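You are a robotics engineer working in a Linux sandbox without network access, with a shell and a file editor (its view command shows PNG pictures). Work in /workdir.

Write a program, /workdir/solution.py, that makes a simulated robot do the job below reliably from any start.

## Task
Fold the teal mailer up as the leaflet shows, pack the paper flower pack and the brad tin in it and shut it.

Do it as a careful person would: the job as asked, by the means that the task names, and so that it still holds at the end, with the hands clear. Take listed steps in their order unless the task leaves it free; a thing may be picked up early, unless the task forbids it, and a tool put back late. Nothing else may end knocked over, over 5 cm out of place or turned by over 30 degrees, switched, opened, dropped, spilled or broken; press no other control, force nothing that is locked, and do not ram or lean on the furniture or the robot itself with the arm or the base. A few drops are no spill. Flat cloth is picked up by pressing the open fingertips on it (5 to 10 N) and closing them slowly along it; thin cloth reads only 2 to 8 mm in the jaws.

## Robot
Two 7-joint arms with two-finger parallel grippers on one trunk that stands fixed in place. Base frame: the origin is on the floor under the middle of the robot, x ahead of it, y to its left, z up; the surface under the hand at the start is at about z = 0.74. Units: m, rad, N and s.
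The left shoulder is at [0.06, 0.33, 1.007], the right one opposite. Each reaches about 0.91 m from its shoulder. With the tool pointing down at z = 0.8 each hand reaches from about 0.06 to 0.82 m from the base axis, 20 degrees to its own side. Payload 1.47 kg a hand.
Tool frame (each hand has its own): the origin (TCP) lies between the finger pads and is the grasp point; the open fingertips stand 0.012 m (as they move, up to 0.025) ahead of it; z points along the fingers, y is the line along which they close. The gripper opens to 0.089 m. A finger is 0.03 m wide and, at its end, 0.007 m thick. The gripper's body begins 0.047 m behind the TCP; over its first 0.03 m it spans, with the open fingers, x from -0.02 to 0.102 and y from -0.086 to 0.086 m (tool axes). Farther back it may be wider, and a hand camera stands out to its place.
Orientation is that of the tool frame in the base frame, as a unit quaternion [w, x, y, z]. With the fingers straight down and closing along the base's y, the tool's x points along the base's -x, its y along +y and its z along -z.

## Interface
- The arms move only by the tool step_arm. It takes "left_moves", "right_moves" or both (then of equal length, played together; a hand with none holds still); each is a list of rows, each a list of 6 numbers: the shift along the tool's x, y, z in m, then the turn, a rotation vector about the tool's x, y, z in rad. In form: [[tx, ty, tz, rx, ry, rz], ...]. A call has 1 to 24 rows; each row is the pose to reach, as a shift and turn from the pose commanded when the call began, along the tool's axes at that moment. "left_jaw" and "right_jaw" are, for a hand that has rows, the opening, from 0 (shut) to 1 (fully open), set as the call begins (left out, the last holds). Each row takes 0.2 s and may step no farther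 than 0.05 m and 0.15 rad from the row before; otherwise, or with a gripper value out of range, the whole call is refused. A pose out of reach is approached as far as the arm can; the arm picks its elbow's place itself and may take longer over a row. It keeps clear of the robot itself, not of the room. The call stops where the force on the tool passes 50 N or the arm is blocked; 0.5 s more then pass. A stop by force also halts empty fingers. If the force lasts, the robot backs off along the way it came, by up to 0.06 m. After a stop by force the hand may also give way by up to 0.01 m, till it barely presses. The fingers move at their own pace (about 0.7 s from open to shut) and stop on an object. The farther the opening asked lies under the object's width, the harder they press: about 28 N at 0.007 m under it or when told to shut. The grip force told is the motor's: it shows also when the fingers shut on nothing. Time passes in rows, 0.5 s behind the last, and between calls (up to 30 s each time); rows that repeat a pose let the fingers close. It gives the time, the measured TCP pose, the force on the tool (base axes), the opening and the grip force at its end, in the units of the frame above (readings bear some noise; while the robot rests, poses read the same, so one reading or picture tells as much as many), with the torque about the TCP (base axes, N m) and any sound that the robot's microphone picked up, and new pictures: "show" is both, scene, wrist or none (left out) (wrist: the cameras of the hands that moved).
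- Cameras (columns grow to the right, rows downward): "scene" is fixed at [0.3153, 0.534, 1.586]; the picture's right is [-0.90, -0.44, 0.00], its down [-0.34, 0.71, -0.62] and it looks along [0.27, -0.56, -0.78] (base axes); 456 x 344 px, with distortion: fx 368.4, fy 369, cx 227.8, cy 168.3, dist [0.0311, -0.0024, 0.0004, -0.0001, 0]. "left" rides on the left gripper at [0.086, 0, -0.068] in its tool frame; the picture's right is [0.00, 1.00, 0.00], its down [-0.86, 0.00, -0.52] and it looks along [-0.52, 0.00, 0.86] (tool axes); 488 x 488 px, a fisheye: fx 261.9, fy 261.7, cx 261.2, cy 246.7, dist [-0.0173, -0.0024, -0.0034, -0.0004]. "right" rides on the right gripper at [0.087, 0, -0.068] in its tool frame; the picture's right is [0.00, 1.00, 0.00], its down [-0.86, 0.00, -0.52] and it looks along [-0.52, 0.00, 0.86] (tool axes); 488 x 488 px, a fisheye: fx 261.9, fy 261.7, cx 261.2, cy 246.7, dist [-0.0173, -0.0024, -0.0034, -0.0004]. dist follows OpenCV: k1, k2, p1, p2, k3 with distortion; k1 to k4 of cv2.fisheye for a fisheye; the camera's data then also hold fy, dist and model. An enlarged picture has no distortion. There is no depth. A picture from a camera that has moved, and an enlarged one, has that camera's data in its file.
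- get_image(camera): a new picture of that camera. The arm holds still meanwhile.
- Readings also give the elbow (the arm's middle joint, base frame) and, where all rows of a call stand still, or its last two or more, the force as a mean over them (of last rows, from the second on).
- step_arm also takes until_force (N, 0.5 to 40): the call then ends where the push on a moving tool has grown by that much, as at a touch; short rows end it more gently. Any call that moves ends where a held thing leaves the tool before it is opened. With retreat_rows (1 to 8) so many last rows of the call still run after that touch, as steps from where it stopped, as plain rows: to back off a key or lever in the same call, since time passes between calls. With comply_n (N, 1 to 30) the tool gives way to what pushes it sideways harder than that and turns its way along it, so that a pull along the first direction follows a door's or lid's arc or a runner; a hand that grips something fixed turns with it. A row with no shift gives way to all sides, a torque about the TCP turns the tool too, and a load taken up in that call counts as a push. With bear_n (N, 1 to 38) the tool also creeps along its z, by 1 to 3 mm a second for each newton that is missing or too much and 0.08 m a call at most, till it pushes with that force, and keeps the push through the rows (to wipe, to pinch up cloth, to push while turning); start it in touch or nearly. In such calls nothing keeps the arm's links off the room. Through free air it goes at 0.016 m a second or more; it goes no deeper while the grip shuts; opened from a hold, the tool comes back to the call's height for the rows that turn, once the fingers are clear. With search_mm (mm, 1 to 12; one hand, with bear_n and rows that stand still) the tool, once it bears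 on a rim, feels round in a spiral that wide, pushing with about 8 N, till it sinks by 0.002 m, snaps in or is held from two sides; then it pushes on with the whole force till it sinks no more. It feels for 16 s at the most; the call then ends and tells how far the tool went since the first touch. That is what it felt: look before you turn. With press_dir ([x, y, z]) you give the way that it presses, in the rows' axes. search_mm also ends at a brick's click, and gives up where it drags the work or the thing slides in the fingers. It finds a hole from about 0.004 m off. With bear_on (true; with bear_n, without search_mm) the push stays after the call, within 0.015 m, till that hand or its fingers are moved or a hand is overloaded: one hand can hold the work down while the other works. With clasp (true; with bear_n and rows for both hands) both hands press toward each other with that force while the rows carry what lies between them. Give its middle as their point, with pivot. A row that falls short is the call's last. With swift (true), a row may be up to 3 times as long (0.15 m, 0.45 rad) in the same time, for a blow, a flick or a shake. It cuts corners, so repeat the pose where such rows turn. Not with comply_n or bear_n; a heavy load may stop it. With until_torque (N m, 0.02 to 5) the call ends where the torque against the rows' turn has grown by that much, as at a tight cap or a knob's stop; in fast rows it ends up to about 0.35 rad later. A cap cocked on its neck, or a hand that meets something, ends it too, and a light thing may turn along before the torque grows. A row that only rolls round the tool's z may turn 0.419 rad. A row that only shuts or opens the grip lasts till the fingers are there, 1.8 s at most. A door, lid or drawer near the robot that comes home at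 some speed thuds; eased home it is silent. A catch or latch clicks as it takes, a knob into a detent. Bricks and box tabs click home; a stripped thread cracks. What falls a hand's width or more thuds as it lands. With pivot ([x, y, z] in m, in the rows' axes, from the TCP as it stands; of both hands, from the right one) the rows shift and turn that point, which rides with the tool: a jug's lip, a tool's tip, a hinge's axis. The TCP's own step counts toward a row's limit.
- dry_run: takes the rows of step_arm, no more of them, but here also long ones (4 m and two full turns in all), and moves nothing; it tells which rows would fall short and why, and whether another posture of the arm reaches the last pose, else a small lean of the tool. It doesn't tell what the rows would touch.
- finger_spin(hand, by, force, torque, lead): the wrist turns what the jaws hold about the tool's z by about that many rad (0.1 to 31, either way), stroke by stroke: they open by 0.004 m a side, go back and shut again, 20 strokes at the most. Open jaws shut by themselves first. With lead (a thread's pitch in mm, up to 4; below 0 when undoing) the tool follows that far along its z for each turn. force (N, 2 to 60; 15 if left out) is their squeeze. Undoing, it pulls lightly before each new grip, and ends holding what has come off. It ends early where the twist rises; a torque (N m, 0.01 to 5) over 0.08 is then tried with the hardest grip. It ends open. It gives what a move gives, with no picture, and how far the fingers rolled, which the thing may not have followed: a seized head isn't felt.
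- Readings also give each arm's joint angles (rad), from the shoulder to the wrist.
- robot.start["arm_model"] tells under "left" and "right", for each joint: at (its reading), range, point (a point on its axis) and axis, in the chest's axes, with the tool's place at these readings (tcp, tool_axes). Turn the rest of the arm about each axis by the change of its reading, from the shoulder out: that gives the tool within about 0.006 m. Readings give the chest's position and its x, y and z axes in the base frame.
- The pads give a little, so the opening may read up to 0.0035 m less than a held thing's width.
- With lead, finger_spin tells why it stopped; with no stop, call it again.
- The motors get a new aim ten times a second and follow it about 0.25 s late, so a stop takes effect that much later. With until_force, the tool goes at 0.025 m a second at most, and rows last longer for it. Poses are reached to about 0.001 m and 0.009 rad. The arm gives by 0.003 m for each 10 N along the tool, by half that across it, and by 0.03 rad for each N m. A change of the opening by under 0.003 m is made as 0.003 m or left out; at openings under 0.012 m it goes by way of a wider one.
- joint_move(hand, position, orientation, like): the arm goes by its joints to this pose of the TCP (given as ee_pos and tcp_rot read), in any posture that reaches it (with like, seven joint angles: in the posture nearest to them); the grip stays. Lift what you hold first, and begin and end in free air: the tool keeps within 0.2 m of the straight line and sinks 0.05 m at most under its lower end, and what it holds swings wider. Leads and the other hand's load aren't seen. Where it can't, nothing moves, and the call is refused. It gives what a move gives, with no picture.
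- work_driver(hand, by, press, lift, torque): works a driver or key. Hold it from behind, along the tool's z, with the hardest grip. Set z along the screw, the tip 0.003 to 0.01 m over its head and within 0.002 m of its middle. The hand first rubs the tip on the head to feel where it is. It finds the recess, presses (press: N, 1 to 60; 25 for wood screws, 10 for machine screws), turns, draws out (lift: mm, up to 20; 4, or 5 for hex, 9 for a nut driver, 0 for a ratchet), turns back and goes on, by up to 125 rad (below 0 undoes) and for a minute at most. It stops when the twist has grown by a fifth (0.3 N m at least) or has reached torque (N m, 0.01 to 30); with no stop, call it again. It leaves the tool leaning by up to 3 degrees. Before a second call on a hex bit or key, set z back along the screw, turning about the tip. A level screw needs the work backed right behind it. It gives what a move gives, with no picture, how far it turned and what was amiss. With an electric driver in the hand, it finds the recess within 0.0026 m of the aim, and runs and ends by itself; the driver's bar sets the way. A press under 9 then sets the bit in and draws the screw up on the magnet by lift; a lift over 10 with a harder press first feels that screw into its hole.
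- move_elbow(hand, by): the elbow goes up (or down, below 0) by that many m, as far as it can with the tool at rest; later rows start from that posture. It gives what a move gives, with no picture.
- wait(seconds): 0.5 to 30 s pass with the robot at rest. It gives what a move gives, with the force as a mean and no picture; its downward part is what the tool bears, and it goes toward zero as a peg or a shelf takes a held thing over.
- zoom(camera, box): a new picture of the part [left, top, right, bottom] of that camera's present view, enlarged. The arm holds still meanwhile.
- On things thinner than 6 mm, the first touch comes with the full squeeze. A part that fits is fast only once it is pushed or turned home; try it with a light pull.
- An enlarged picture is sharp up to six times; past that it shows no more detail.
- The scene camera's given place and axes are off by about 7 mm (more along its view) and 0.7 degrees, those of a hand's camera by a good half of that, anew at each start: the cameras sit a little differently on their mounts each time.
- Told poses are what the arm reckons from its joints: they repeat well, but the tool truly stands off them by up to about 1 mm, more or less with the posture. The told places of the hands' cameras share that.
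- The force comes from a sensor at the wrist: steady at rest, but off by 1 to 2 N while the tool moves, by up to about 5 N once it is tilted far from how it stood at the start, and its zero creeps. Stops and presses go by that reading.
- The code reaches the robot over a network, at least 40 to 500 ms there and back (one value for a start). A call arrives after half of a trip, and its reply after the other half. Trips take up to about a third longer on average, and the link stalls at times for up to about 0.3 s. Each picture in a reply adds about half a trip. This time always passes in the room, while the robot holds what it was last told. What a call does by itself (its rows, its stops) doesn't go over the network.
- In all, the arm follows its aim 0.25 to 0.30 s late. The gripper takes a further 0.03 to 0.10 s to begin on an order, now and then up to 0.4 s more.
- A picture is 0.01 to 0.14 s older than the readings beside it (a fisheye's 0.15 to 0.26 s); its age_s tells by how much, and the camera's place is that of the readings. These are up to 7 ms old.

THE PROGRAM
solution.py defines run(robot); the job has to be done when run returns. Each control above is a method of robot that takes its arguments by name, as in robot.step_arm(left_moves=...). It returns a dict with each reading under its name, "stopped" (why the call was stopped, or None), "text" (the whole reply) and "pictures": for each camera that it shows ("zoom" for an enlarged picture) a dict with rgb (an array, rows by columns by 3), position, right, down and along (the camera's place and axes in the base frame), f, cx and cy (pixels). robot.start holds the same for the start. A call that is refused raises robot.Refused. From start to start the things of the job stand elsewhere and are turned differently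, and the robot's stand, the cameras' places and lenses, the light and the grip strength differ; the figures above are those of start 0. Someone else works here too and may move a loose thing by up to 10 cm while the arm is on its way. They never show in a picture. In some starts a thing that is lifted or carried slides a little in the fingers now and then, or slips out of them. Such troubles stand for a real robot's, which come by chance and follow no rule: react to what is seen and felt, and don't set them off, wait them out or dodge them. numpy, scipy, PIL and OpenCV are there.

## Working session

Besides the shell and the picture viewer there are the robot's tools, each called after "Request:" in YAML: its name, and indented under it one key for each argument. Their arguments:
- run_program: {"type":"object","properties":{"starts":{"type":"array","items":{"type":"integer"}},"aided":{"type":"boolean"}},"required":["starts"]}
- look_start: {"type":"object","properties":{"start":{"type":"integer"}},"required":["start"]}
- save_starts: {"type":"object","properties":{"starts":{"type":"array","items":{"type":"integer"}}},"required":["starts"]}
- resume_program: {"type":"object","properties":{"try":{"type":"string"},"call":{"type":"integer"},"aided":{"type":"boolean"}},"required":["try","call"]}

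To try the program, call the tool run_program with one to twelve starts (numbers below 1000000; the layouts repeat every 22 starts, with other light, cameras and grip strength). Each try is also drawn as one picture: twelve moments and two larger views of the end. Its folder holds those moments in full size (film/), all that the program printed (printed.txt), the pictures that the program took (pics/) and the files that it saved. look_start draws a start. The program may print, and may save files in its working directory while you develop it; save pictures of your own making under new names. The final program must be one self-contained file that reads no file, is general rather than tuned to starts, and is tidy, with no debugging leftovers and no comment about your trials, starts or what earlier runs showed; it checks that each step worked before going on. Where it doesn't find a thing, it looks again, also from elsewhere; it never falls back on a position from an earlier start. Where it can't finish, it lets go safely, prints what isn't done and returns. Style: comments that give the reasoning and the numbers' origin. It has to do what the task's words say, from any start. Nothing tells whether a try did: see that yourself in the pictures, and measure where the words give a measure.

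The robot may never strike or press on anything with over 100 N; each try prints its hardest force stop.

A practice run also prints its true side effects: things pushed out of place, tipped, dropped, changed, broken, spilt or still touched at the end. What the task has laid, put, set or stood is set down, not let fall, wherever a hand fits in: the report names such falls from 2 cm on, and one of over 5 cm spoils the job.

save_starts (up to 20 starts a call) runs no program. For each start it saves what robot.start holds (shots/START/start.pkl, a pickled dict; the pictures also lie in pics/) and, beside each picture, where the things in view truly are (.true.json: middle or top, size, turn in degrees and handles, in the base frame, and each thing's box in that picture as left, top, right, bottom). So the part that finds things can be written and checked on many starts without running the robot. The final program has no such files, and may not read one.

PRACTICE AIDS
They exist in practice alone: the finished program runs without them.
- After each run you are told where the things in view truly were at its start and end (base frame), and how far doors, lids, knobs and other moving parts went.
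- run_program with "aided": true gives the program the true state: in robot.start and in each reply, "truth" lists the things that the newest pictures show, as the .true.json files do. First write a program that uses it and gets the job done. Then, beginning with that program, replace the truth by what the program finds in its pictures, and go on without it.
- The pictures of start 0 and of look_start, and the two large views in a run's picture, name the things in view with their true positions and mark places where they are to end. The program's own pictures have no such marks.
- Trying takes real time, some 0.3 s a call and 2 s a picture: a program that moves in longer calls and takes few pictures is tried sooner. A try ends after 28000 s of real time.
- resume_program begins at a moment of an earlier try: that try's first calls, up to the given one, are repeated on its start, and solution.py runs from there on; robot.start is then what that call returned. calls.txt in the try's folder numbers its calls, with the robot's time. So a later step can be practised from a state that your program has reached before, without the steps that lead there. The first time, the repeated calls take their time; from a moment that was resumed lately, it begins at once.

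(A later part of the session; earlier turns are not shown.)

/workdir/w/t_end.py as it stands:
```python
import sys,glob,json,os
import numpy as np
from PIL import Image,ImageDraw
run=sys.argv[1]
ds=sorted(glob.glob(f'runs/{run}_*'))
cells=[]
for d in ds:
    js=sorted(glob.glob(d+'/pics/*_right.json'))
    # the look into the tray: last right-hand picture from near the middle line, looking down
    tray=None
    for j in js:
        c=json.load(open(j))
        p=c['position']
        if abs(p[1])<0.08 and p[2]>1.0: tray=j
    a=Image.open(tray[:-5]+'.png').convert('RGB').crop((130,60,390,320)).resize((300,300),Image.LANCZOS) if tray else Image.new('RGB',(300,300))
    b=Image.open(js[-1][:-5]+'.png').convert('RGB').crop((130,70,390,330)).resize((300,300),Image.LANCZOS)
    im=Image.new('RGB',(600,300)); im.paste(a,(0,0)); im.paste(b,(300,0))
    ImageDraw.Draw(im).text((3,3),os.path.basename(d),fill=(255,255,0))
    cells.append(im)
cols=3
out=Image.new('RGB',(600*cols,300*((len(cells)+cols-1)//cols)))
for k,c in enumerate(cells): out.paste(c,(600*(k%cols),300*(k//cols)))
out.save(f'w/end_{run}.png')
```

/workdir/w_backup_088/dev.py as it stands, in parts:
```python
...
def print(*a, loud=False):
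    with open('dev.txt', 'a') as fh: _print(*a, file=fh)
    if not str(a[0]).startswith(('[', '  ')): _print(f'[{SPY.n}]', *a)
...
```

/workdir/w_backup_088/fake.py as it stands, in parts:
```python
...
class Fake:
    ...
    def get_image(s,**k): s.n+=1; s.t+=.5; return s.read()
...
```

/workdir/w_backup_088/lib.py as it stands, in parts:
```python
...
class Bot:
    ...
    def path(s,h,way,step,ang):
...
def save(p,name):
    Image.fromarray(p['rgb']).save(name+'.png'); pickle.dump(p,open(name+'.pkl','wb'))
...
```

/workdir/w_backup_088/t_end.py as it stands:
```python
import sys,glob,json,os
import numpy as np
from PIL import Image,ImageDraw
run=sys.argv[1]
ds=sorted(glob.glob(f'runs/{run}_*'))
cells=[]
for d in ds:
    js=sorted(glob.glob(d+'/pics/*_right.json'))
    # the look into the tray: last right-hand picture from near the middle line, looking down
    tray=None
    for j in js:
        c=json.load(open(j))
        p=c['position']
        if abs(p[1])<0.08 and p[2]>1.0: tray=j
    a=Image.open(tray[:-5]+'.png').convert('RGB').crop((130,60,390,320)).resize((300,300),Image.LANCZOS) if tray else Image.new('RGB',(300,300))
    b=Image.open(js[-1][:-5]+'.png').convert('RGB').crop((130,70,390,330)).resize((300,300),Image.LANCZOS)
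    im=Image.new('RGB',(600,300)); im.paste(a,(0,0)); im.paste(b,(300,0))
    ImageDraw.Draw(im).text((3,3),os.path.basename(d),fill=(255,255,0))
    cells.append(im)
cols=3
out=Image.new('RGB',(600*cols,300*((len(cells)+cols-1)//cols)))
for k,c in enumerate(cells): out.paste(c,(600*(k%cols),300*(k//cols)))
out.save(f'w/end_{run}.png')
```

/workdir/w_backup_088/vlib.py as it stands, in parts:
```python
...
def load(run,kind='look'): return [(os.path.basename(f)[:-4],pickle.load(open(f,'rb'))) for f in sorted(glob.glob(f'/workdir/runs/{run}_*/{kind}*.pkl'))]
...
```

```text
truly, at the start (base frame, m): teal mailer middle [0.531, -0.203, 0.741], turned -129.0 degrees; paper flower pack middle [0.49, 0.183, 0.749], turned 43.0 degrees; teal mailer inside top [0.534, -0.206, 0.743], turned -129.0 degrees; brad tin middle [0.563, -0.444, 0.749], turned 137.0 degrees; teal mailer left front ear middle [0.534, -0.067, 0.741], turned to -0.0 degrees (shut 90.0, open 0.0); teal mailer right inner wall middle [0.414, -0.348, 0.741], turned to 0.0 degrees (shut 90.0, open 0.0); teal mailer right wall top middle [0.435, -0.322, 0.741], turned to 0.0 degrees (shut 90.0, open 0.0); teal mailer right back ear middle [0.527, -0.339, 0.741], turned to 0.0 degrees (shut 90.0, open 0.0); teal mailer right outer wall middle [0.456, -0.296, 0.741], turned to -0.0 degrees (shut 90.0, open 0.0); teal mailer right lid wing middle [0.598, -0.385, 0.741], turned to 0.0 degrees (shut 90.0, open 0.0); teal mailer front wall middle [0.466, -0.151, 0.741], turned to 0.0 degrees (shut 90.0, open 0.0); teal mailer left inner wall middle [0.648, -0.058, 0.741], turned to 0.0 degrees (shut 90.0, open 0.0); teal mailer left wall top middle [0.627, -0.084, 0.741], turned to 0.0 degrees (shut 90.0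, open 0.0); teal mailer left outer wall middle [0.605, -0.111, 0.741], turned to -0.0 degrees (shut 90.0, open 0.0); teal mailer right front ear middle [0.398, -0.236, 0.741], turned to -0.0 degrees (shut 90.0, open 0.0); teal mailer back wall middle [0.596, -0.256, 0.741], turned to -0.0 degrees (shut 90.0, open 0.0)
truly, at the end (base frame, m): teal mailer right wall top middle [0.496, -0.086, 0.803], turned to 89.6 degrees (shut 90.0, open 0.0); teal mailer left wall top middle [0.492, 0.084, 0.803], turned to 90.3 degrees (shut 90.0, open 0.0); teal mailer right outer wall middle [0.496, -0.089, 0.772], turned to 89.5 degrees (shut 90.0, open 0.0); teal mailer right lid wing middle [0.496, -0.078, 0.779], turned to 88.9 degrees (shut 90.0, open 0.0); teal mailer left outer wall middle [0.492, 0.088, 0.772], turned to 89.5 degrees (shut 90.0, open 0.0); teal mailer left lid wing middle [0.493, 0.077, 0.779], turned to 88.9 degrees (shut 90.0, open 0.0); teal mailer right inner wall middle [0.496, -0.082, 0.773], turned to 89.7 degrees (shut 90.0, open 0.0); teal mailer left inner wall middle [0.492, 0.081, 0.773], turned to 89.0 degrees (shut 90.0, open 0.0); teal mailer lid middle [0.494, -0.001, 0.802], turned to 89.6 degrees (shut 90.0, open 0.0); teal mailer back wall middle [0.547, 0.0, 0.772], turned to 91.3 degrees (shut 90.0, open 0.0); teal mailer front wall middle [0.44, -0.002, 0.772], turned to 89.1 degrees (shut 90.0, open 0.0)
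truly, parts that move: teal mailer left front ear turns from 90 (shut) to 0 (open) degrees: -0 at the start, -0.1 to 172 on the way, 89.5 at the end; teal mailer right inner wall turns from 90 (shut) to 0 (open) degrees: 0 at the start, 0 to 108.1 on the way, 89.7 at the end; teal mailer right wall top turns from 90 (shut) to 0 (open) degrees: 0 at the start, 0 to 99.1 on the way, 89.6 at the end; teal mailer right back ear turns from 90 (shut) to 0 (open) degrees: 0 at the start, 0 to 172 on the way, 89.5 at the end; teal mailer right outer wall turns from 90 (shut) to 0 (open) degrees: -0 at the start, -0 to 90.4 on the way, 89.5 at the end; teal mailer right lid wing turns from 90 (shut) to 0 (open) degrees: 0 at the start, 0 to 91.4 on the way, 88.9 at the end; teal mailer front wall turns from 90 (shut) to 0 (open) degrees: 0 at the start, -0.1 to 90.9 on the way, 89.1 at the end; teal mailer left inner wall turns from 90 (shut) to 0 (open) degrees: 0 at the start, 0 to 109.5 on the way, 89 at the end
paper flower pack packed: stopped in row 14 (left hand): the held thing left the tool; the commanded pose is now the measured one

start 8008: the program ran to its end; ended at 984 s after 527 calls; force stops 0; side effects: none; picture: runs/106_start8008/film.png
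truly, at the start (base frame, m): teal mailer middle [0.506, -0.006, 0.741], turned -128.0 degrees; paper flower pack middle [0.597, 0.325, 0.749], turned 5.0 degrees; teal mailer inside top [0.509, -0.009, 0.743], turned -128.0 degrees; brad tin middle [0.549, -0.319, 0.749], turned -174.0 degrees; teal mailer right wall top middle [0.412, -0.127, 0.741], turned to 0.0 degrees (shut 90.0, open 0.0); teal mailer right inner wall middle [0.391, -0.153, 0.741], turned to 0.0 degrees (shut 90.0, open 0.0); teal mailer right outer wall middle [0.433, -0.1, 0.741], turned to -0.0 degrees (shut 90.0, open 0.0); teal mailer left front ear middle [0.507, 0.13, 0.741], turned to -0.0 degrees (shut 90.0, open 0.0); teal mailer right back ear middle [0.504, -0.143, 0.741], turned to 0.0 degrees (shut 90.0, open 0.0); teal mailer front wall middle [0.44, 0.045, 0.741], turned to 0.0 degrees (shut 90.0, open 0.0); teal mailer right front ear middle [0.374, -0.041, 0.741], turned to -0.0 degrees (shut 90.0, open 0.0); teal mailer right lid wing middle [0.576, -0.187, 0.741], turned to 0.0 degrees (shut 90.0, open 0.0); teal mailer left outer wall middle [0.579, 0.088, 0.741], turned to -0.0 degrees (shut 90.0, open 0.0); teal mailer left wall top middle [0.6, 0.114, 0.741], turned to 0.0 degrees (shut 90.0, open 0.0); teal mailer back wall middle [0.572, -0.058, 0.741], turned to -0.0 degrees (shut 90.0, open 0.0); teal mailer left inner wall middle [0.62, 0.141, 0.741], turned to 0.0 degrees (shut 90.0, open 0.0)
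truly, at the end (base frame, m): teal mailer right wall top middle [0.494, -0.085, 0.803], turned to 89.8 degrees (shut 90.0, open 0.0); teal mailer left wall top middle [0.492, 0.085, 0.802], turned to 90.7 degrees (shut 90.0, open 0.0); teal mailer right outer wall middle [0.494, -0.089, 0.772], turned to 89.5 degrees (shut 90.0, open 0.0); teal mailer left outer wall middle [0.492, 0.088, 0.772], turned to 89.5 degrees (shut 90.0, open 0.0); teal mailer right lid wing middle [0.494, -0.077, 0.779], turned to 89.0 degrees (shut 90.0, open 0.0); teal mailer left lid wing middle [0.493, 0.077, 0.779], turned to 88.9 degrees (shut 90.0, open 0.0); teal mailer right inner wall middle [0.494, -0.081, 0.773], turned to 89.5 degrees (shut 90.0, open 0.0); teal mailer left inner wall middle [0.492, 0.081, 0.772], turned to 88.7 degrees (shut 90.0, open 0.0); teal mailer lid middle [0.493, 0.0, 0.801], turned to 90.2 degrees (shut 90.0, open 0.0); teal mailer back wall middle [0.546, 0.0, 0.772], turned to 91.3 degrees (shut 90.0, open 0.0); teal mailer tuck flap middle [0.442, 0.0, 0.773], turned to 89.4 degrees (shut 90.0, open 0.0); teal mailer front wall middle [0.439, 0.0, 0.772], turned to 89.1 degrees (shut 90.0, open 0.0)
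truly, parts that move: teal mailer right wall top turns from 90 (shut) to 0 (open) degrees: 0 at the start, 0 to 98.3 on the way, 89.8 at the end; teal mailer right inner wall turns from 90 (shut) to 0 (open) degrees: 0 at the start, 0 to 109 on the way, 89.5 at the end; teal mailer right outer wall turns from 90 (shut) to 0 (open) degrees: -0 at the start, -0 to 90.4 on the way, 89.5 at the end; teal mailer left front ear turns from 90 (shut) to 0 (open) degrees: -0 at the start, -0 to 172 on the way, 89.5 at the end; teal mailer right back ear turns from 90 (shut) to 0 (open) degrees: 0 at the start, 0 to 172 on the way, 89.5 at the end; teal mailer front wall turns from 90 (shut) to 0 (open) degrees: 0 at the start, -0.1 to 91.3 on the way, 89.1 at the end; teal mailer right front ear turns from 90 (shut) to 0 (open) degrees: -0 at the start, -0 to 172 on the way, 89.5 at the end; teal mailer right lid wing turns from 90 (shut) to 0 (open) degrees: 0 at the start, 0 to 92.4 on the way, 89 at the end

start 8009: the program ran to its end; ended at 1050 s after 510 calls; force stops 0; side effects: none; picture: runs/106_start8009/film.png
truly, at the start (base frame, m): teal mailer middle [0.594, -0.072, 0.741], turned -82.0 degrees; paper flower pack middle [0.668, 0.239, 0.749], turned -163.0 degrees; teal mailer inside top [0.598, -0.072, 0.743], turned -82.0 degrees; brad tin middle [0.671, -0.35, 0.749], turned 155.0 degrees; teal mailer left front ear middle [0.497, 0.023, 0.741], turned to -0.0 degrees (shut 90.0, open 0.0); teal mailer right front ear middle [0.528, -0.192, 0.741], turned to -0.0 degrees (shut 90.0, open 0.0); teal mailer left inner wall middle [0.567, 0.112, 0.741], turned to 0.0 degrees (shut 90.0, open 0.0); teal mailer left wall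 top middle [0.572, 0.079, 0.741], turned to 0.0 degrees (shut 90.0, open 0.0); teal mailer front wall middle [0.511, -0.085, 0.741], turned to 0.0 degrees (shut 90.0, open 0.0); teal mailer left outer wall middle [0.577, 0.045, 0.741], turned to -0.0 degrees (shut 90.0, open 0.0); teal mailer right outer wall middle [0.612, -0.19, 0.741], turned to -0.0 degrees (shut 90.0, open 0.0); teal mailer right wall top middle [0.616, -0.224, 0.741], turned to 0.0 degrees (shut 90.0, open 0.0); teal mailer right inner wall middle [0.621, -0.257, 0.741], turned to 0.0 degrees (shut 90.0, open 0.0); teal mailer left back ear middle [0.66, 0.047, 0.741], turned to 0.0 degrees (shut 90.0, open 0.0); teal mailer right back ear middle [0.692, -0.168, 0.741], turned to 0.0 degrees (shut 90.0, open 0.0); teal mailer back wall middle [0.678, -0.06, 0.741], turned to -0.0 degrees (shut 90.0, open 0.0)
truly, at the end (base frame, m): teal mailer left wall top middle [0.501, 0.087, 0.803], turned to 90.2 degrees (shut 90.0, open 0.0); teal mailer right wall top middle [0.504, -0.084, 0.803], turned to 87.9 degrees (shut 90.0, open 0.0); teal mailer left outer wall middle [0.501, 0.09, 0.772], turned to 89.5 degrees (shut 90.0, open 0.0); teal mailer right outer wall middle [0.504, -0.087, 0.772], turned to 89.5 degrees (shut 90.0, open 0.0); teal mailer left lid wing middle [0.502, 0.079, 0.779], turned to 88.9 degrees (shut 90.0, open 0.0); teal mailer right lid wing middle [0.504, -0.076, 0.779], turned to 88.9 degrees (shut 90.0, open 0.0); teal mailer left inner wall middle [0.501, 0.083, 0.773], turned to 89.1 degrees (shut 90.0, open 0.0); teal mailer right inner wall middle [0.504, -0.08, 0.773], turned to 91.4 degrees (shut 90.0, open 0.0); teal mailer lid middle [0.503, 0.001, 0.802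], turned to 89.5 degrees (shut 90.0, open 0.0); teal mailer back wall middle [0.555, 0.002, 0.772], turned to 91.2 degrees (shut 90.0, open 0.0); teal mailer front wall middle [0.449, 0.001, 0.772], turned to 89.1 degrees (shut 90.0, open 0.0)
truly, parts that move: teal mailer left front ear turns from 90 (shut) to 0 (open) degrees: -0 at the start, -0 to 172 on the way, 89.5 at the end; teal mailer right front ear turns from 90 (shut) to 0 (open) degrees: -0 at the start, -0 to 172 on the way, 89.5 at the end; teal mailer left inner wall turns from 90 (shut) to 0 (open) degrees: 0 at the start, 0 to 108.5 on the way, 89.1 at the end; teal mailer left wall top turns from 90 (shut) to 0 (open) degrees: 0 at the start, 0 to 99.3 on the way, 90.2 at the end; teal mailer front wall turns from 90 (shut) to 0 (open) degrees: 0 at the start, -0.1 to 94.2 on the way, 89.1 at the end; teal mailer left outer wall turns from 90 (shut) to 0 (open) degrees: -0 at the start, -1 to 90.4 on the way, 89.5 at the end; teal mailer right outer wall turns from 90 (shut) to 0 (open) degrees: -0 at the start, -0 to 90.4 on the way, 89.5 at the end; teal mailer right wall top turns from 90 (shut) to 0 (open) degrees: 0 at the start, 0 to 98.8 on the way, 87.9 at the end

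start 8010: the program ran to its end; ended at 1000 s after 515 calls; force stops 0; side effects: none; picture: runs/106_start8010/film.png
truly, at the start (base frame, m): teal mailer middle [0.536, -0.095, 0.741], turned -91.0 degrees; paper flower pack middle [0.587, 0.312, 0.749], turned -121.0 degrees; teal mailer inside top [0.54, -0.095, 0.743], turned -91.0 degrees; brad tin middle [0.602, -0.366, 0.749], turned 33.0 degrees; teal mailer left inner wall middle [0.54, 0.091, 0.741], turned to 0.0 degrees (shut 90.0, open 0.0); teal mailer left front ear middle [0.456, 0.015, 0.741], turned to -0.0 degrees (shut 90.0, open 0.0); teal mailer left wall top middle [0.539, 0.057, 0.741], turned to 0.0 degrees (shut 90.0, open 0.0); teal mailer left outer wall middle [0.538, 0.024, 0.741], turned to -0.0 degrees (shut 90.0, open 0.0); teal mailer left back ear middle [0.621, 0.011, 0.741], turned to 0.0 degrees (shut 90.0, open 0.0); teal mailer front wall middle [0.452, -0.093, 0.741], turned to 0.0 degrees (shut 90.0, open 0.0); teal mailer left lid wing middle [0.705, 0.0, 0.741], turned to 0.0 degrees (shut 90.0, open 0.0); teal mailer back wall middle [0.62, -0.097, 0.741], turned to -0.0 degrees (shut 90.0, open 0.0)
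truly, at the end (base frame, m): teal mailer right wall top middle [0.493, -0.087, 0.802], turned to 90.5 degrees (shut 90.0, open 0.0); teal mailer left wall top middle [0.488, 0.084, 0.803], turned to 89.8 degrees (shut 90.0, open 0.0); teal mailer right outer wall middle [0.493, -0.09, 0.772], turned to 89.5 degrees (shut 90.0, open 0.0); teal mailer right lid wing middle [0.493, -0.079, 0.779], turned to 89.0 degrees (shut 90.0, open 0.0); teal mailer left outer wall middle [0.488, 0.087, 0.772], turned to 89.5 degrees (shut 90.0, open 0.0); teal mailer right inner wall middle [0.493, -0.083, 0.772], turned to 88.9 degrees (shut 90.0, open 0.0); teal mailer left lid wing middle [0.489, 0.076, 0.779], turned to 89.0 degrees (shut 90.0, open 0.0); teal mailer left inner wall middle [0.488, 0.08, 0.773], turned to 89.6 degrees (shut 90.0, open 0.0); teal mailer lid middle [0.491, -0.001, 0.801], turned to 90.3 degrees (shut 90.0, open 0.0); teal mailer back wall middle [0.543, 0.0, 0.772], turned to 91.2 degrees (shut 90.0, open 0.0); teal mailer front wall middle [0.436, -0.003, 0.772], turned to 89.1 degrees (shut 90.0, open 0.0)
truly, parts that move: teal mailer left inner wall turns from 90 (shut) to 0 (open) degrees: 0 at the start, 0 to 109.5 on the way, 89.6 at the end; teal mailer left front ear turns from 90 (shut) to 0 (open) degrees: -0 at the start, -0 to 172 on the way, 89.5 at the end; teal mailer left wall top turns from 90 (shut) to 0 (open) degrees: 0 at the start, 0 to 98.5 on the way, 89.8 at the end; teal mailer left outer wall turns from 90 (shut) to 0 (open) degrees: -0 at the start, -0.8 to 90.4 on the way, 89.5 at the end; teal mailer left back ear turns from 90 (shut) to 0 (open) degrees: 0 at the start, -0.2 to 172 on the way, 89.5 at the end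; teal mailer front wall turns from 90 (shut) to 0 (open) degrees: 0 at the start, -0.1 to 91.6 on the way, 89.1 at the end; teal mailer left lid wing turns from 90 (shut) to 0 (open) degrees: 0 at the start, -0.5 to 91 on the way, 89 at the end; teal mailer back wall turns from 90 (shut) to 0 (open) degrees: -0 at the start, -0.1 to 136.1 on the way, 91.2 at the end

start 8011: the program ran to its end; ended at 1382 s after 683 calls; force stops 0; side effects: none; picture: runs/106_start8011/film.png
truly, at the start (base frame, m): teal mailer middle [0.556, -0.163, 0.741], turned -101.0 degrees; paper flower pack middle [0.634, 0.274, 0.749], turned -11.0 degrees; teal mailer inside top [0.56, -0.164, 0.743], turned -101.0 degrees; brad tin middle [0.655, -0.373, 0.749], turned 40.0 degrees; teal mailer left front ear middle [0.495, -0.041, 0.741], turned to -0.0 degrees (shut 90.0, open 0.0); teal mailer left inner wall middle [0.591, 0.019, 0.741], turned to 0.0 degrees (shut 90.0, open 0.0); teal mailer left wall top middle [0.585, -0.013, 0.741], turned to 0.0 degrees (shut 90.0, open 0.0); teal mailer left outer wall middle [0.578, -0.046, 0.741], turned to -0.0 degrees (shut 90.0, open 0.0); teal mailer front wall middle [0.474, -0.148, 0.741], turned to 0.0 degrees (shut 90.0, open 0.0); teal mailer right front ear middle [0.454, -0.254, 0.741], turned to -0.0 degrees (shut 90.0, open 0.0); teal mailer right inner wall middle [0.521, -0.346, 0.741], turned to 0.0 degrees (shut 90.0, open 0.0); teal mailer right wall top middle [0.527, -0.314, 0.741], turned to 0.0 degrees (shut 90.0, open 0.0); teal mailer right outer wall middle [0.533, -0.28, 0.741], turned to -0.0 degrees (shut 90.0, open 0.0); teal mailer left back ear middle [0.657, -0.072, 0.741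], turned to 0.0 degrees (shut 90.0, open 0.0); teal mailer right back ear middle [0.617, -0.285, 0.741], turned to 0.0 degrees (shut 90.0, open 0.0); teal mailer back wall middle [0.639, -0.179, 0.741], turned to -0.0 degrees (shut 90.0, open 0.0)
truly, at the end (base frame, m): teal mailer right wall top middle [0.509, -0.086, 0.803], turned to 87.9 degrees (shut 90.0, open 0.0); teal mailer left wall top middle [0.506, 0.084, 0.803], turned to 89.7 degrees (shut 90.0, open 0.0); teal mailer right outer wall middle [0.509, -0.09, 0.772], turned to 89.5 degrees (shut 90.0, open 0.0); teal mailer left outer wall middle [0.506, 0.087, 0.772], turned to 89.5 degrees (shut 90.0, open 0.0); teal mailer right lid wing middle [0.509, -0.079, 0.779], turned to 88.9 degrees (shut 90.0, open 0.0); teal mailer left lid wing middle [0.506, 0.076, 0.779], turned to 88.9 degrees (shut 90.0, open 0.0); teal mailer right inner wall middle [0.509, -0.083, 0.773], turned to 91.5 degrees (shut 90.0, open 0.0); teal mailer left inner wall middle [0.506, 0.08, 0.773], turned to 89.6 degrees (shut 90.0, open 0.0); teal mailer lid middle [0.508, -0.001, 0.801], turned to 89.9 degrees (shut 90.0, open 0.0); teal mailer back wall middle [0.56, 0.0, 0.772], turned to 91.3 degrees (shut 90.0, open 0.0); teal mailer front wall middle [0.453, -0.002, 0.772], turned to 89.1 degrees (shut 90.0, open 0.0)
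truly, parts that move: teal mailer left front ear turns from 90 (shut) to 0 (open) degrees: -0 at the start, -0 to 172 on the way, 89.5 at the end; teal mailer left inner wall turns from 90 (shut) to 0 (open) degrees: 0 at the start, 0 to 110.1 on the way, 89.6 at the end; teal mailer left wall top turns from 90 (shut) to 0 (open) degrees: 0 at the start, 0 to 98.8 on the way, 89.7 at the end; teal mailer left outer wall turns from 90 (shut) to 0 (open) degrees: -0 at the start, -1.2 to 90.4 on the way, 89.5 at the end; teal mailer front wall turns from 90 (shut) to 0 (open) degrees: 0 at the start, -0.2 to 94.9 on the way, 89.1 at the end; teal mailer right front ear turns from 90 (shut) to 0 (open) degrees: -0 at the start, -0 to 172 on the way, 89.5 at the end; teal mailer right inner wall turns from 90 (shut) to 0 (open) degrees: 0 at the start, 0 to 109.8 on the way, 91.5 at the end; teal mailer right wall top turns from 90 (shut) to 0 (open) degrees: 0 at the start, 0 to 98.7 on the way, 87.9 at the end
paper flower pack packed: stopped in row 1 (left hand): the force on the tool changed by as much as was asked; the commanded pose now lies on the row's line, as far along as the tool got
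brad tin packed: stopped in row 7 (right hand): the held thing left the tool; the commanded pose is now the measured one
brad tin packed: the right jaws hold 45.1 mm instead of 49
```

```bash
cd /workdir
python3 w/t_end.py 106 && python3 - <<'E'
import glob,json,os
import numpy as np
from PIL import Image,ImageDraw
rows=[]
for d in ('runs/106_start8003','runs/106_start8007','runs/106_start8011'):
    js=sorted(glob.glob(d+'/pics/*.json'))
    sel=[]
    for j in js:
        c=json.load(open(j)); p=c['position']; n=int(os.path.basename(j)[:3])
        if n>420 and c['along'][2]<-0.6 and not (abs(abs(p[1])-0.26)<0.08 and p[2]>1.0): sel.append((j,p))
    print(d,[(os.path.basename(j)[:-5],np.round(p,2).tolist()) for j,p in sel])
    rows.append(sel)
W=200
cols=9
cells=[]
for r in rows:
    for j,p in r:
        im=Image.open(j[:-5]+'.png').convert('RGB').resize((W,W)); ImageDraw.Draw(im).text((3,3),j.split('/')[1][-4:]+' '+os.path.basename(j)[:-5],fill=(255,0,0)); cells.append(im)
    while len(cells)%cols: cells.append(Image.new('RGB',(W,W)))
out=Image.new('RGB',(W*cols,W*(len(cells)//cols)))
for k,c in enumerate(cells): out.paste(c,(W*(k%cols),W*(k//cols)))
out.save('w/retry_106.png')
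E
```

```text
runs/106_start8003 [('441_left', [0.56, 0.22, 0.93]), ('443_left', [0.56, 0.22, 0.87]), ('469_left', [0.41, 0.09, 1.06]), ('476_right', [0.56, -0.38, 0.93]), ('478_right', [0.56, -0.38, 0.87]), ('499_right', [0.41, -0.03, 1.06]), ('505_right', [0.46, -0.22, 0.93]), ('507_right', [0.46, -0.22, 0.87]), ('530_right', [0.41, -0.03, 1.06])]
runs/106_start8007 [('442_left', [0.56, 0.22, 0.93]), ('444_left', [0.56, 0.22, 0.86]), ('467_left', [0.41, 0.09, 1.05]), ('474_right', [0.55, -0.39, 0.93]), ('476_right', [0.55, -0.39, 0.87]), ('500_right', [0.41, -0.04, 1.06])]
runs/106_start8011 [('423_left', [0.59, 0.22, 0.93]), ('425_left', [0.59, 0.22, 0.87]), ('452_left', [0.43, 0.02, 1.06]), ('491_left', [0.61, 0.34, 0.93]), ('493_left', [0.62, 0.34, 0.87]), ('520_left', [0.42, 0.09, 1.06]), ('527_right', [0.61, -0.29, 0.93]), ('529_right', [0.6, -0.29, 0.87]), ('551_right', [0.42, -0.03, 1.06]), ('572_right', [0.46, -0.06, 0.93]), ('574_right', [0.46, -0.06, 0.87]), ('608_right', [0.56, -0.22, 0.93]), ('610_right', [0.56, -0.22, 0.87]), ('632_right', [0.42, -0.04, 1.06]), ('638_right', [0.46, -0.22, 0.93]), ('640_right', [0.46, -0.22, 0.87]), ('663_right', [0.42, -0.04, 1.06])]
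```

View /workdir/w/end_106.png

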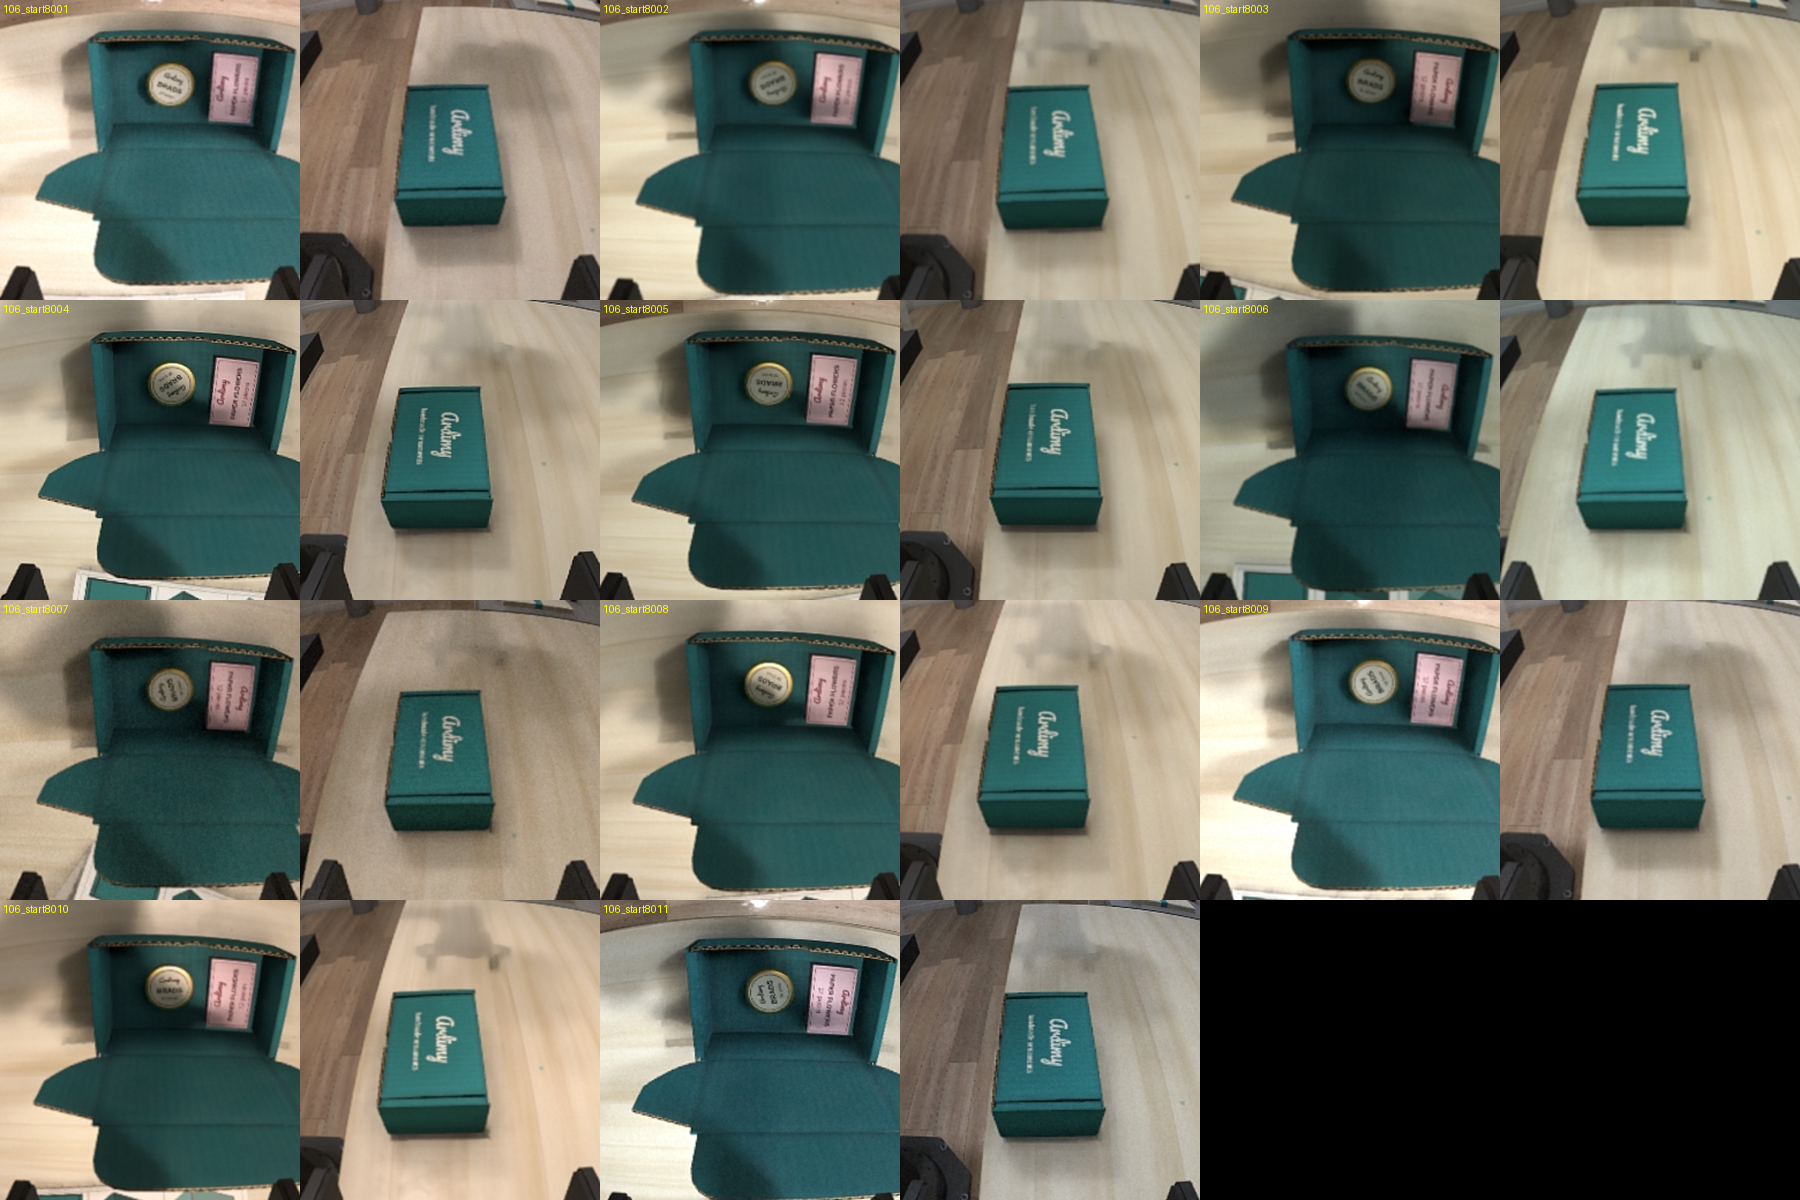

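View /workdir/w/retry_106.png

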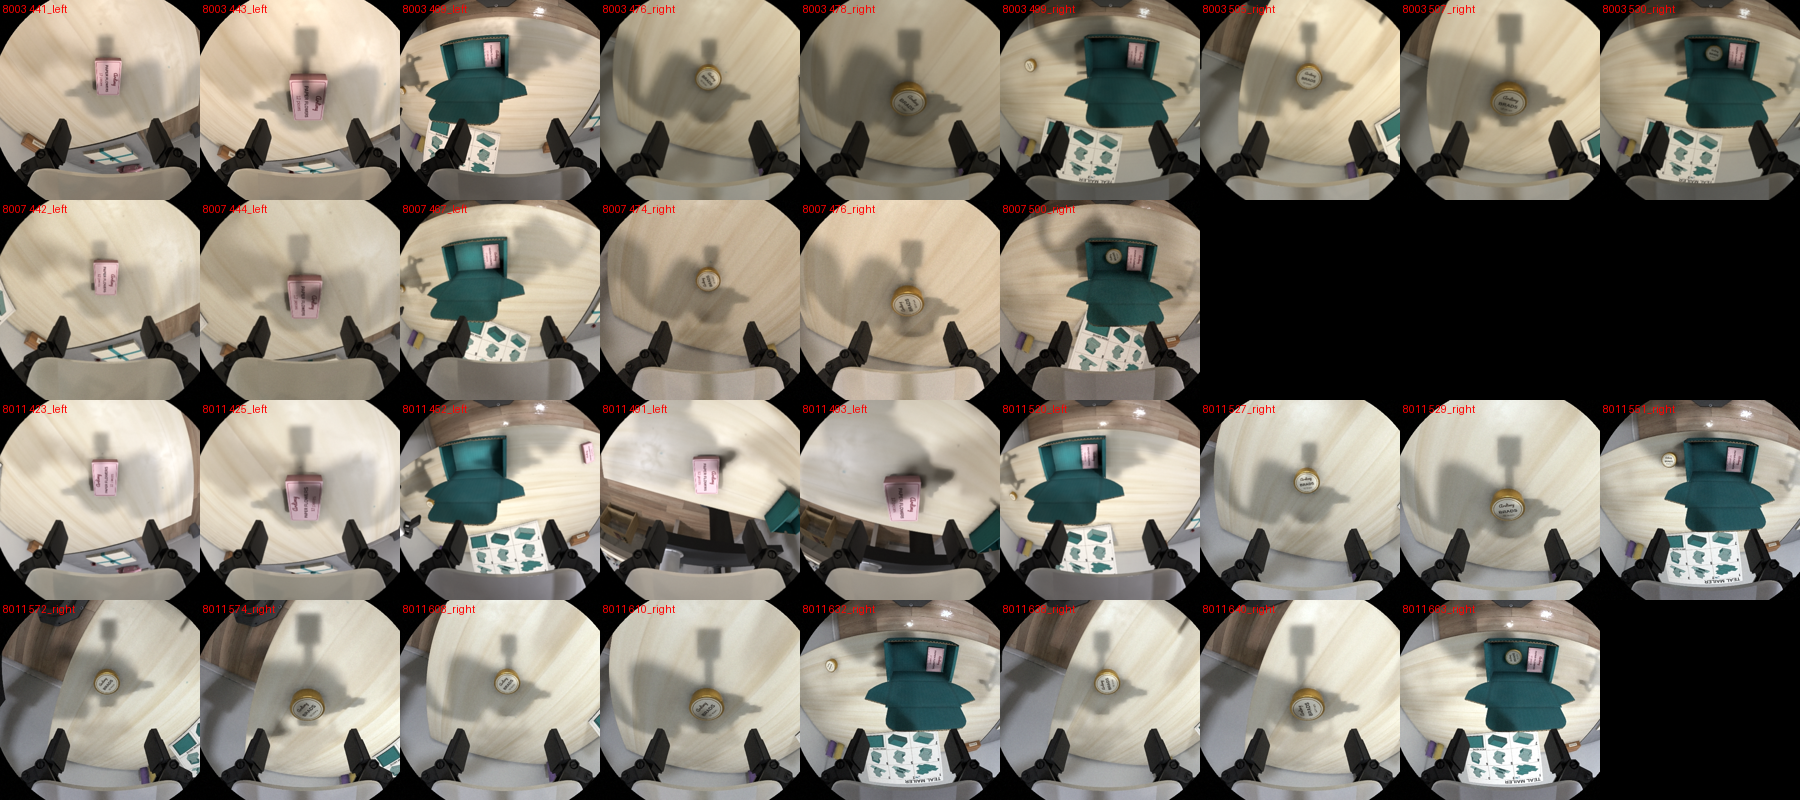

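```bash
cd /workdir && python3 - <<'E'
for s,pic in (('8007',444),('8011',425)):
    L=[l.split() for l in open(f'runs/106_start{s}/calls.txt')]
    import glob,json
    c=json.load(open(glob.glob(f'runs/106_start{s}/pics/{pic}_left.json')[0]))
    print(s,{k:v for k,v in c.items() if k in('time','age_s','call')})
    g=[i for i,l in enumerate(L) if l[3]=='get_image']
    # the two hover pictures are single get_image calls two calls apart
    for a,b in zip(g,g[1:]):
        if b-a==2 and a>300:
            print(' '.join(f"{l[0]}:{float(l[1])-float(L[i-1][1]):.1f}{l[3][0]}" for i,l in enumerate(L) if b<=i<b+18)); break
E
cat > solution.py <<'E'
def run(robot):
    print([l for l in robot.start['text'].splitlines() if not any(k in l for k in ('right_', 'chest', 'joint', 'torque', 'elbow', 'rot'))])
    r = robot.get_image(camera='left')
    r = robot.get_image(camera='scene')
    for t in (r.get('truth') or []):
        if not isinstance(t, str) and t['name'] in ('paper flower pack', 'teal mailer'):
            print(t['name'], t.get('centre'), t.get('yaw'), t.get('tilt'))
E
```

```text
8007 {'age_s': 0.167}
393:0.1g 394:1.5s 395:2.5s 396:1.9s 397:2.8s 398:2.9s 399:3.4s 400:1.1s 401:1.4s 402:1.3s 403:1.5s 404:2.3s 405:1.4j 406:1.4j 407:0.9j 408:1.7s 409:0.1g 410:0.3g
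8011 {'age_s': 0.192}
373:0.3g 374:1.8s 375:2.7s 376:2.1s 377:3.2s 378:3.1s 379:3.7s 380:1.3s 381:4.1s 382:3.8s 383:2.0s 384:1.5s 385:1.8s 386:1.3s 387:1.8s 388:2.0s 389:1.6j 390:1.6j
```

Request:
resume_program:
  try: "106_start8007"
  call: 399
  aided: true

```text
start 8007: the program ran to its end; ended at 716 s after 2 calls; force stops 0; side effects: none; picture: runs/107_start8007/film.png
truly, at the start (base frame, m): teal mailer middle [0.531, -0.203, 0.741], turned -129.0 degrees; paper flower pack middle [0.49, 0.183, 0.749], turned 43.0 degrees; teal mailer inside top [0.534, -0.206, 0.743], turned -129.0 degrees; brad tin middle [0.563, -0.444, 0.749], turned 137.0 degrees; teal mailer left front ear middle [0.534, -0.067, 0.741], turned to -0.0 degrees (shut 90.0, open 0.0); teal mailer right inner wall middle [0.414, -0.348, 0.741], turned to 0.0 degrees (shut 90.0, open 0.0); teal mailer right wall top middle [0.435, -0.322, 0.741], turned to 0.0 degrees (shut 90.0, open 0.0); teal mailer right back ear middle [0.527, -0.339, 0.741], turned to 0.0 degrees (shut 90.0, open 0.0); teal mailer right outer wall middle [0.456, -0.296, 0.741], turned to -0.0 degrees (shut 90.0, open 0.0); teal mailer right lid wing middle [0.598, -0.385, 0.741], turned to 0.0 degrees (shut 90.0, open 0.0); teal mailer front wall middle [0.466, -0.151, 0.741], turned to 0.0 degrees (shut 90.0, open 0.0); teal mailer left inner wall middle [0.648, -0.058, 0.741], turned to 0.0 degrees (shut 90.0, open 0.0); teal mailer left wall top middle [0.627, -0.084, 0.741], turned to 0.0 degrees (shut 90.0, open 0.0); teal mailer left outer wall middle [0.605, -0.111, 0.741], turned to -0.0 degrees (shut 90.0, open 0.0); teal mailer right front ear middle [0.398, -0.236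, 0.741], turned to -0.0 degrees (shut 90.0, open 0.0); teal mailer back wall middle [0.596, -0.256, 0.741], turned to -0.0 degrees (shut 90.0, open 0.0)
truly, at the end (base frame, m): teal mailer middle [0.496, 0.002, 0.741], turned -89.0 degrees; paper flower pack middle [0.5, 0.045, 0.752], turned 3.0 degrees; teal mailer inside top [0.5, 0.002, 0.743], turned -89.0 degrees; brad tin middle [0.599, -0.478, 0.749], turned 137.0 degrees; teal mailer lid middle [0.549, 0.002, 0.854], turned to 2.8 degrees (shut 90.0, open 0.0); teal mailer left wall top middle [0.495, 0.087, 0.802], turned to 90.5 degrees (shut 90.0, open 0.0); teal mailer front wall middle [0.442, 0.001, 0.772], turned to 89.6 degrees (shut 90.0, open 0.0); teal mailer back wall middle [0.55, 0.002, 0.772], turned to 89.1 degrees (shut 90.0, open 0.0); teal mailer left inner wall middle [0.495, 0.083, 0.772], turned to 88.8 degrees (shut 90.0, open 0.0); teal mailer left lid wing middle [0.547, 0.102, 0.855], turned to 0.3 degrees (shut 90.0, open 0.0); teal mailer left outer wall middle [0.495, 0.09, 0.772], turned to 89.5 degrees (shut 90.0, open 0.0); teal mailer left back ear middle [0.525, 0.087, 0.771], turned to 89.5 degrees (shut 90.0, open 0.0); teal mailer tuck flap middle [0.546, 0.002, 0.933], turned to -0.0 degrees (shut 90.0, open 0.0); teal mailer right wall top middle [0.497, -0.084, 0.803], turned to 89.8 degrees (shut 90.0, open 0.0); teal mailer right inner wall middle [0.497, -0.08, 0.773], turned to 89.5 degrees (shut 90.0, open 0.0); teal mailer right outer wall middle [0.497, -0.087, 0.772], turned to 89.5 degrees (shut 90.0, open 0.0)
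truly, parts that move: teal mailer left front ear turns from 90 (shut) to 0 (open) degrees: -0 at the start, -0.1 to 172 on the way, 89.5 at the end; teal mailer right inner wall turns from 90 (shut) to 0 (open) degrees: 0 at the start, 0 to 108.1 on the way, 89.5 at the end; teal mailer right wall top turns from 90 (shut) to 0 (open) degrees: 0 at the start, 0 to 99.1 on the way, 89.8 at the end; teal mailer right back ear turns from 90 (shut) to 0 (open) degrees: 0 at the start, 0 to 172 on the way, 89.5 at the end; teal mailer right outer wall turns from 90 (shut) to 0 (open) degrees: -0 at the start, -0 to 90.4 on the way, 89.5 at the end; teal mailer right lid wing turns from 90 (shut) to 0 (open) degrees: 0 at the start, 0 to 0.2 on the way, 0.2 at the end; teal mailer front wall turns from 90 (shut) to 0 (open) degrees: 0 at the start, -0.1 to 90.9 on the way, 89.6 at the end; teal mailer left inner wall turns from 90 (shut) to 0 (open) degrees: 0 at the start, 0 to 109.5 on the way, 88.8 at the end
['time: 715.6', 'left_ee_pos: [0.4936, 0.0195, 0.8438]', 'left_wrist_force: [-0.2, 0.4, 0.3]', 'left_finger_gap: 0.0385', 'left_grasp_force: 0.2', 'stopped in row 14 (left hand): the held thing left the tool; the commanded pose is now the measured one']
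teal mailer [0.496, 0.002, 0.741] -89.0 0
paper flower pack [0.5, 0.045, 0.752] 3.0 0
```

Request:
resume_program:
  try: "106_start8011"
  call: 378
  aided: true

```text
start 8011: the program ran to its end; ended at 773 s after 2 calls; force stops 0; side effects: flower pack is still touched; picture: runs/108_start8011/film.png
truly, at the start (base frame, m): teal mailer middle [0.556, -0.163, 0.741], turned -101.0 degrees; paper flower pack middle [0.634, 0.274, 0.749], turned -11.0 degrees; teal mailer inside top [0.56, -0.164, 0.743], turned -101.0 degrees; brad tin middle [0.655, -0.373, 0.749], turned 40.0 degrees; teal mailer left front ear middle [0.495, -0.041, 0.741], turned to -0.0 degrees (shut 90.0, open 0.0); teal mailer left inner wall middle [0.591, 0.019, 0.741], turned to 0.0 degrees (shut 90.0, open 0.0); teal mailer left wall top middle [0.585, -0.013, 0.741], turned to 0.0 degrees (shut 90.0, open 0.0); teal mailer left outer wall middle [0.578, -0.046, 0.741], turned to -0.0 degrees (shut 90.0, open 0.0); teal mailer front wall middle [0.474, -0.148, 0.741], turned to 0.0 degrees (shut 90.0, open 0.0); teal mailer right front ear middle [0.454, -0.254, 0.741], turned to -0.0 degrees (shut 90.0, open 0.0); teal mailer right inner wall middle [0.521, -0.346, 0.741], turned to 0.0 degrees (shut 90.0, open 0.0); teal mailer right wall top middle [0.527, -0.314, 0.741], turned to 0.0 degrees (shut 90.0, open 0.0); teal mailer right outer wall middle [0.533, -0.28, 0.741], turned to -0.0 degrees (shut 90.0, open 0.0); teal mailer left back ear middle [0.657, -0.072, 0.741], turned to 0.0 degrees (shut 90.0, open 0.0); teal mailer right back ear middle [0.617, -0.285, 0.741], turned to 0.0 degrees (shut 90.0, open 0.0); teal mailer back wall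 middle [0.639, -0.179, 0.741], turned to -0.0 degrees (shut 90.0, open 0.0)
truly, at the end (base frame, m): teal mailer middle [0.508, 0.0, 0.741], turned -90.0 degrees; paper flower pack middle [0.524, 0.153, 0.749], turned -169.0 degrees; teal mailer inside top [0.512, 0.0, 0.743], turned -90.0 degrees; brad tin middle [0.655, -0.373, 0.749], turned 40.0 degrees; teal mailer left outer wall middle [0.507, 0.088, 0.772], turned to 89.5 degrees (shut 90.0, open 0.0); teal mailer left wall top middle [0.507, 0.085, 0.803], turned to 90.0 degrees (shut 90.0, open 0.0); teal mailer left inner wall middle [0.507, 0.081, 0.773], turned to 89.3 degrees (shut 90.0, open 0.0); teal mailer left front ear middle [0.477, 0.085, 0.771], turned to 89.5 degrees (shut 90.0, open 0.0); teal mailer left lid wing middle [0.561, 0.099, 0.855], turned to 0.0 degrees (shut 90.0, open 0.0); teal mailer front wall middle [0.454, -0.001, 0.772], turned to 89.9 degrees (shut 90.0, open 0.0); teal mailer right lid wing middle [0.562, -0.099, 0.855], turned to 0.3 degrees (shut 90.0, open 0.0); teal mailer back wall middle [0.562, 0.0, 0.772], turned to 89.1 degrees (shut 90.0, open 0.0); teal mailer lid middle [0.561, 0.0, 0.854], turned to 2.3 degrees (shut 90.0, open 0.0); teal mailer right wall top middle [0.509, -0.085, 0.803], turned to 88.0 degrees (shut 90.0, open 0.0); teal mailer right outer wall middle [0.509, -0.089, 0.772], turned to 89.5 degrees (shut 90.0, open 0.0); teal mailer right inner wall middle [0.508, -0.082, 0.773], turned to 91.4 degrees (shut 90.0, open 0.0)
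truly, parts that move: teal mailer left front ear turns from 90 (shut) to 0 (open) degrees: -0 at the start, -0 to 172 on the way, 89.5 at the end; teal mailer left inner wall turns from 90 (shut) to 0 (open) degrees: 0 at the start, 0 to 110.1 on the way, 89.3 at the end; teal mailer left wall top turns from 90 (shut) to 0 (open) degrees: 0 at the start, 0 to 98.8 on the way, 90 at the end; teal mailer left outer wall turns from 90 (shut) to 0 (open) degrees: -0 at the start, -1.2 to 90.4 on the way, 89.5 at the end; teal mailer front wall turns from 90 (shut) to 0 (open) degrees: 0 at the start, -0.2 to 94.9 on the way, 89.9 at the end; teal mailer right front ear turns from 90 (shut) to 0 (open) degrees: -0 at the start, -0 to 172 on the way, 89.5 at the end; teal mailer right inner wall turns from 90 (shut) to 0 (open) degrees: 0 at the start, 0 to 109.8 on the way, 91.4 at the end; teal mailer right wall top turns from 90 (shut) to 0 (open) degrees: 0 at the start, 0 to 98.7 on the way, 88 at the end
['time: 772.1', 'left_ee_pos: [0.5042, 0.1486, 0.7799]', 'left_wrist_force: [-0.6, 0.7, 0.2]', 'left_finger_gap: 0.0451', 'left_grasp_force: 21.8']
teal mailer [0.508, 0.0, 0.741] -90.0 0
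paper flower pack [0.524, 0.153, 0.749] -169.0 0
```

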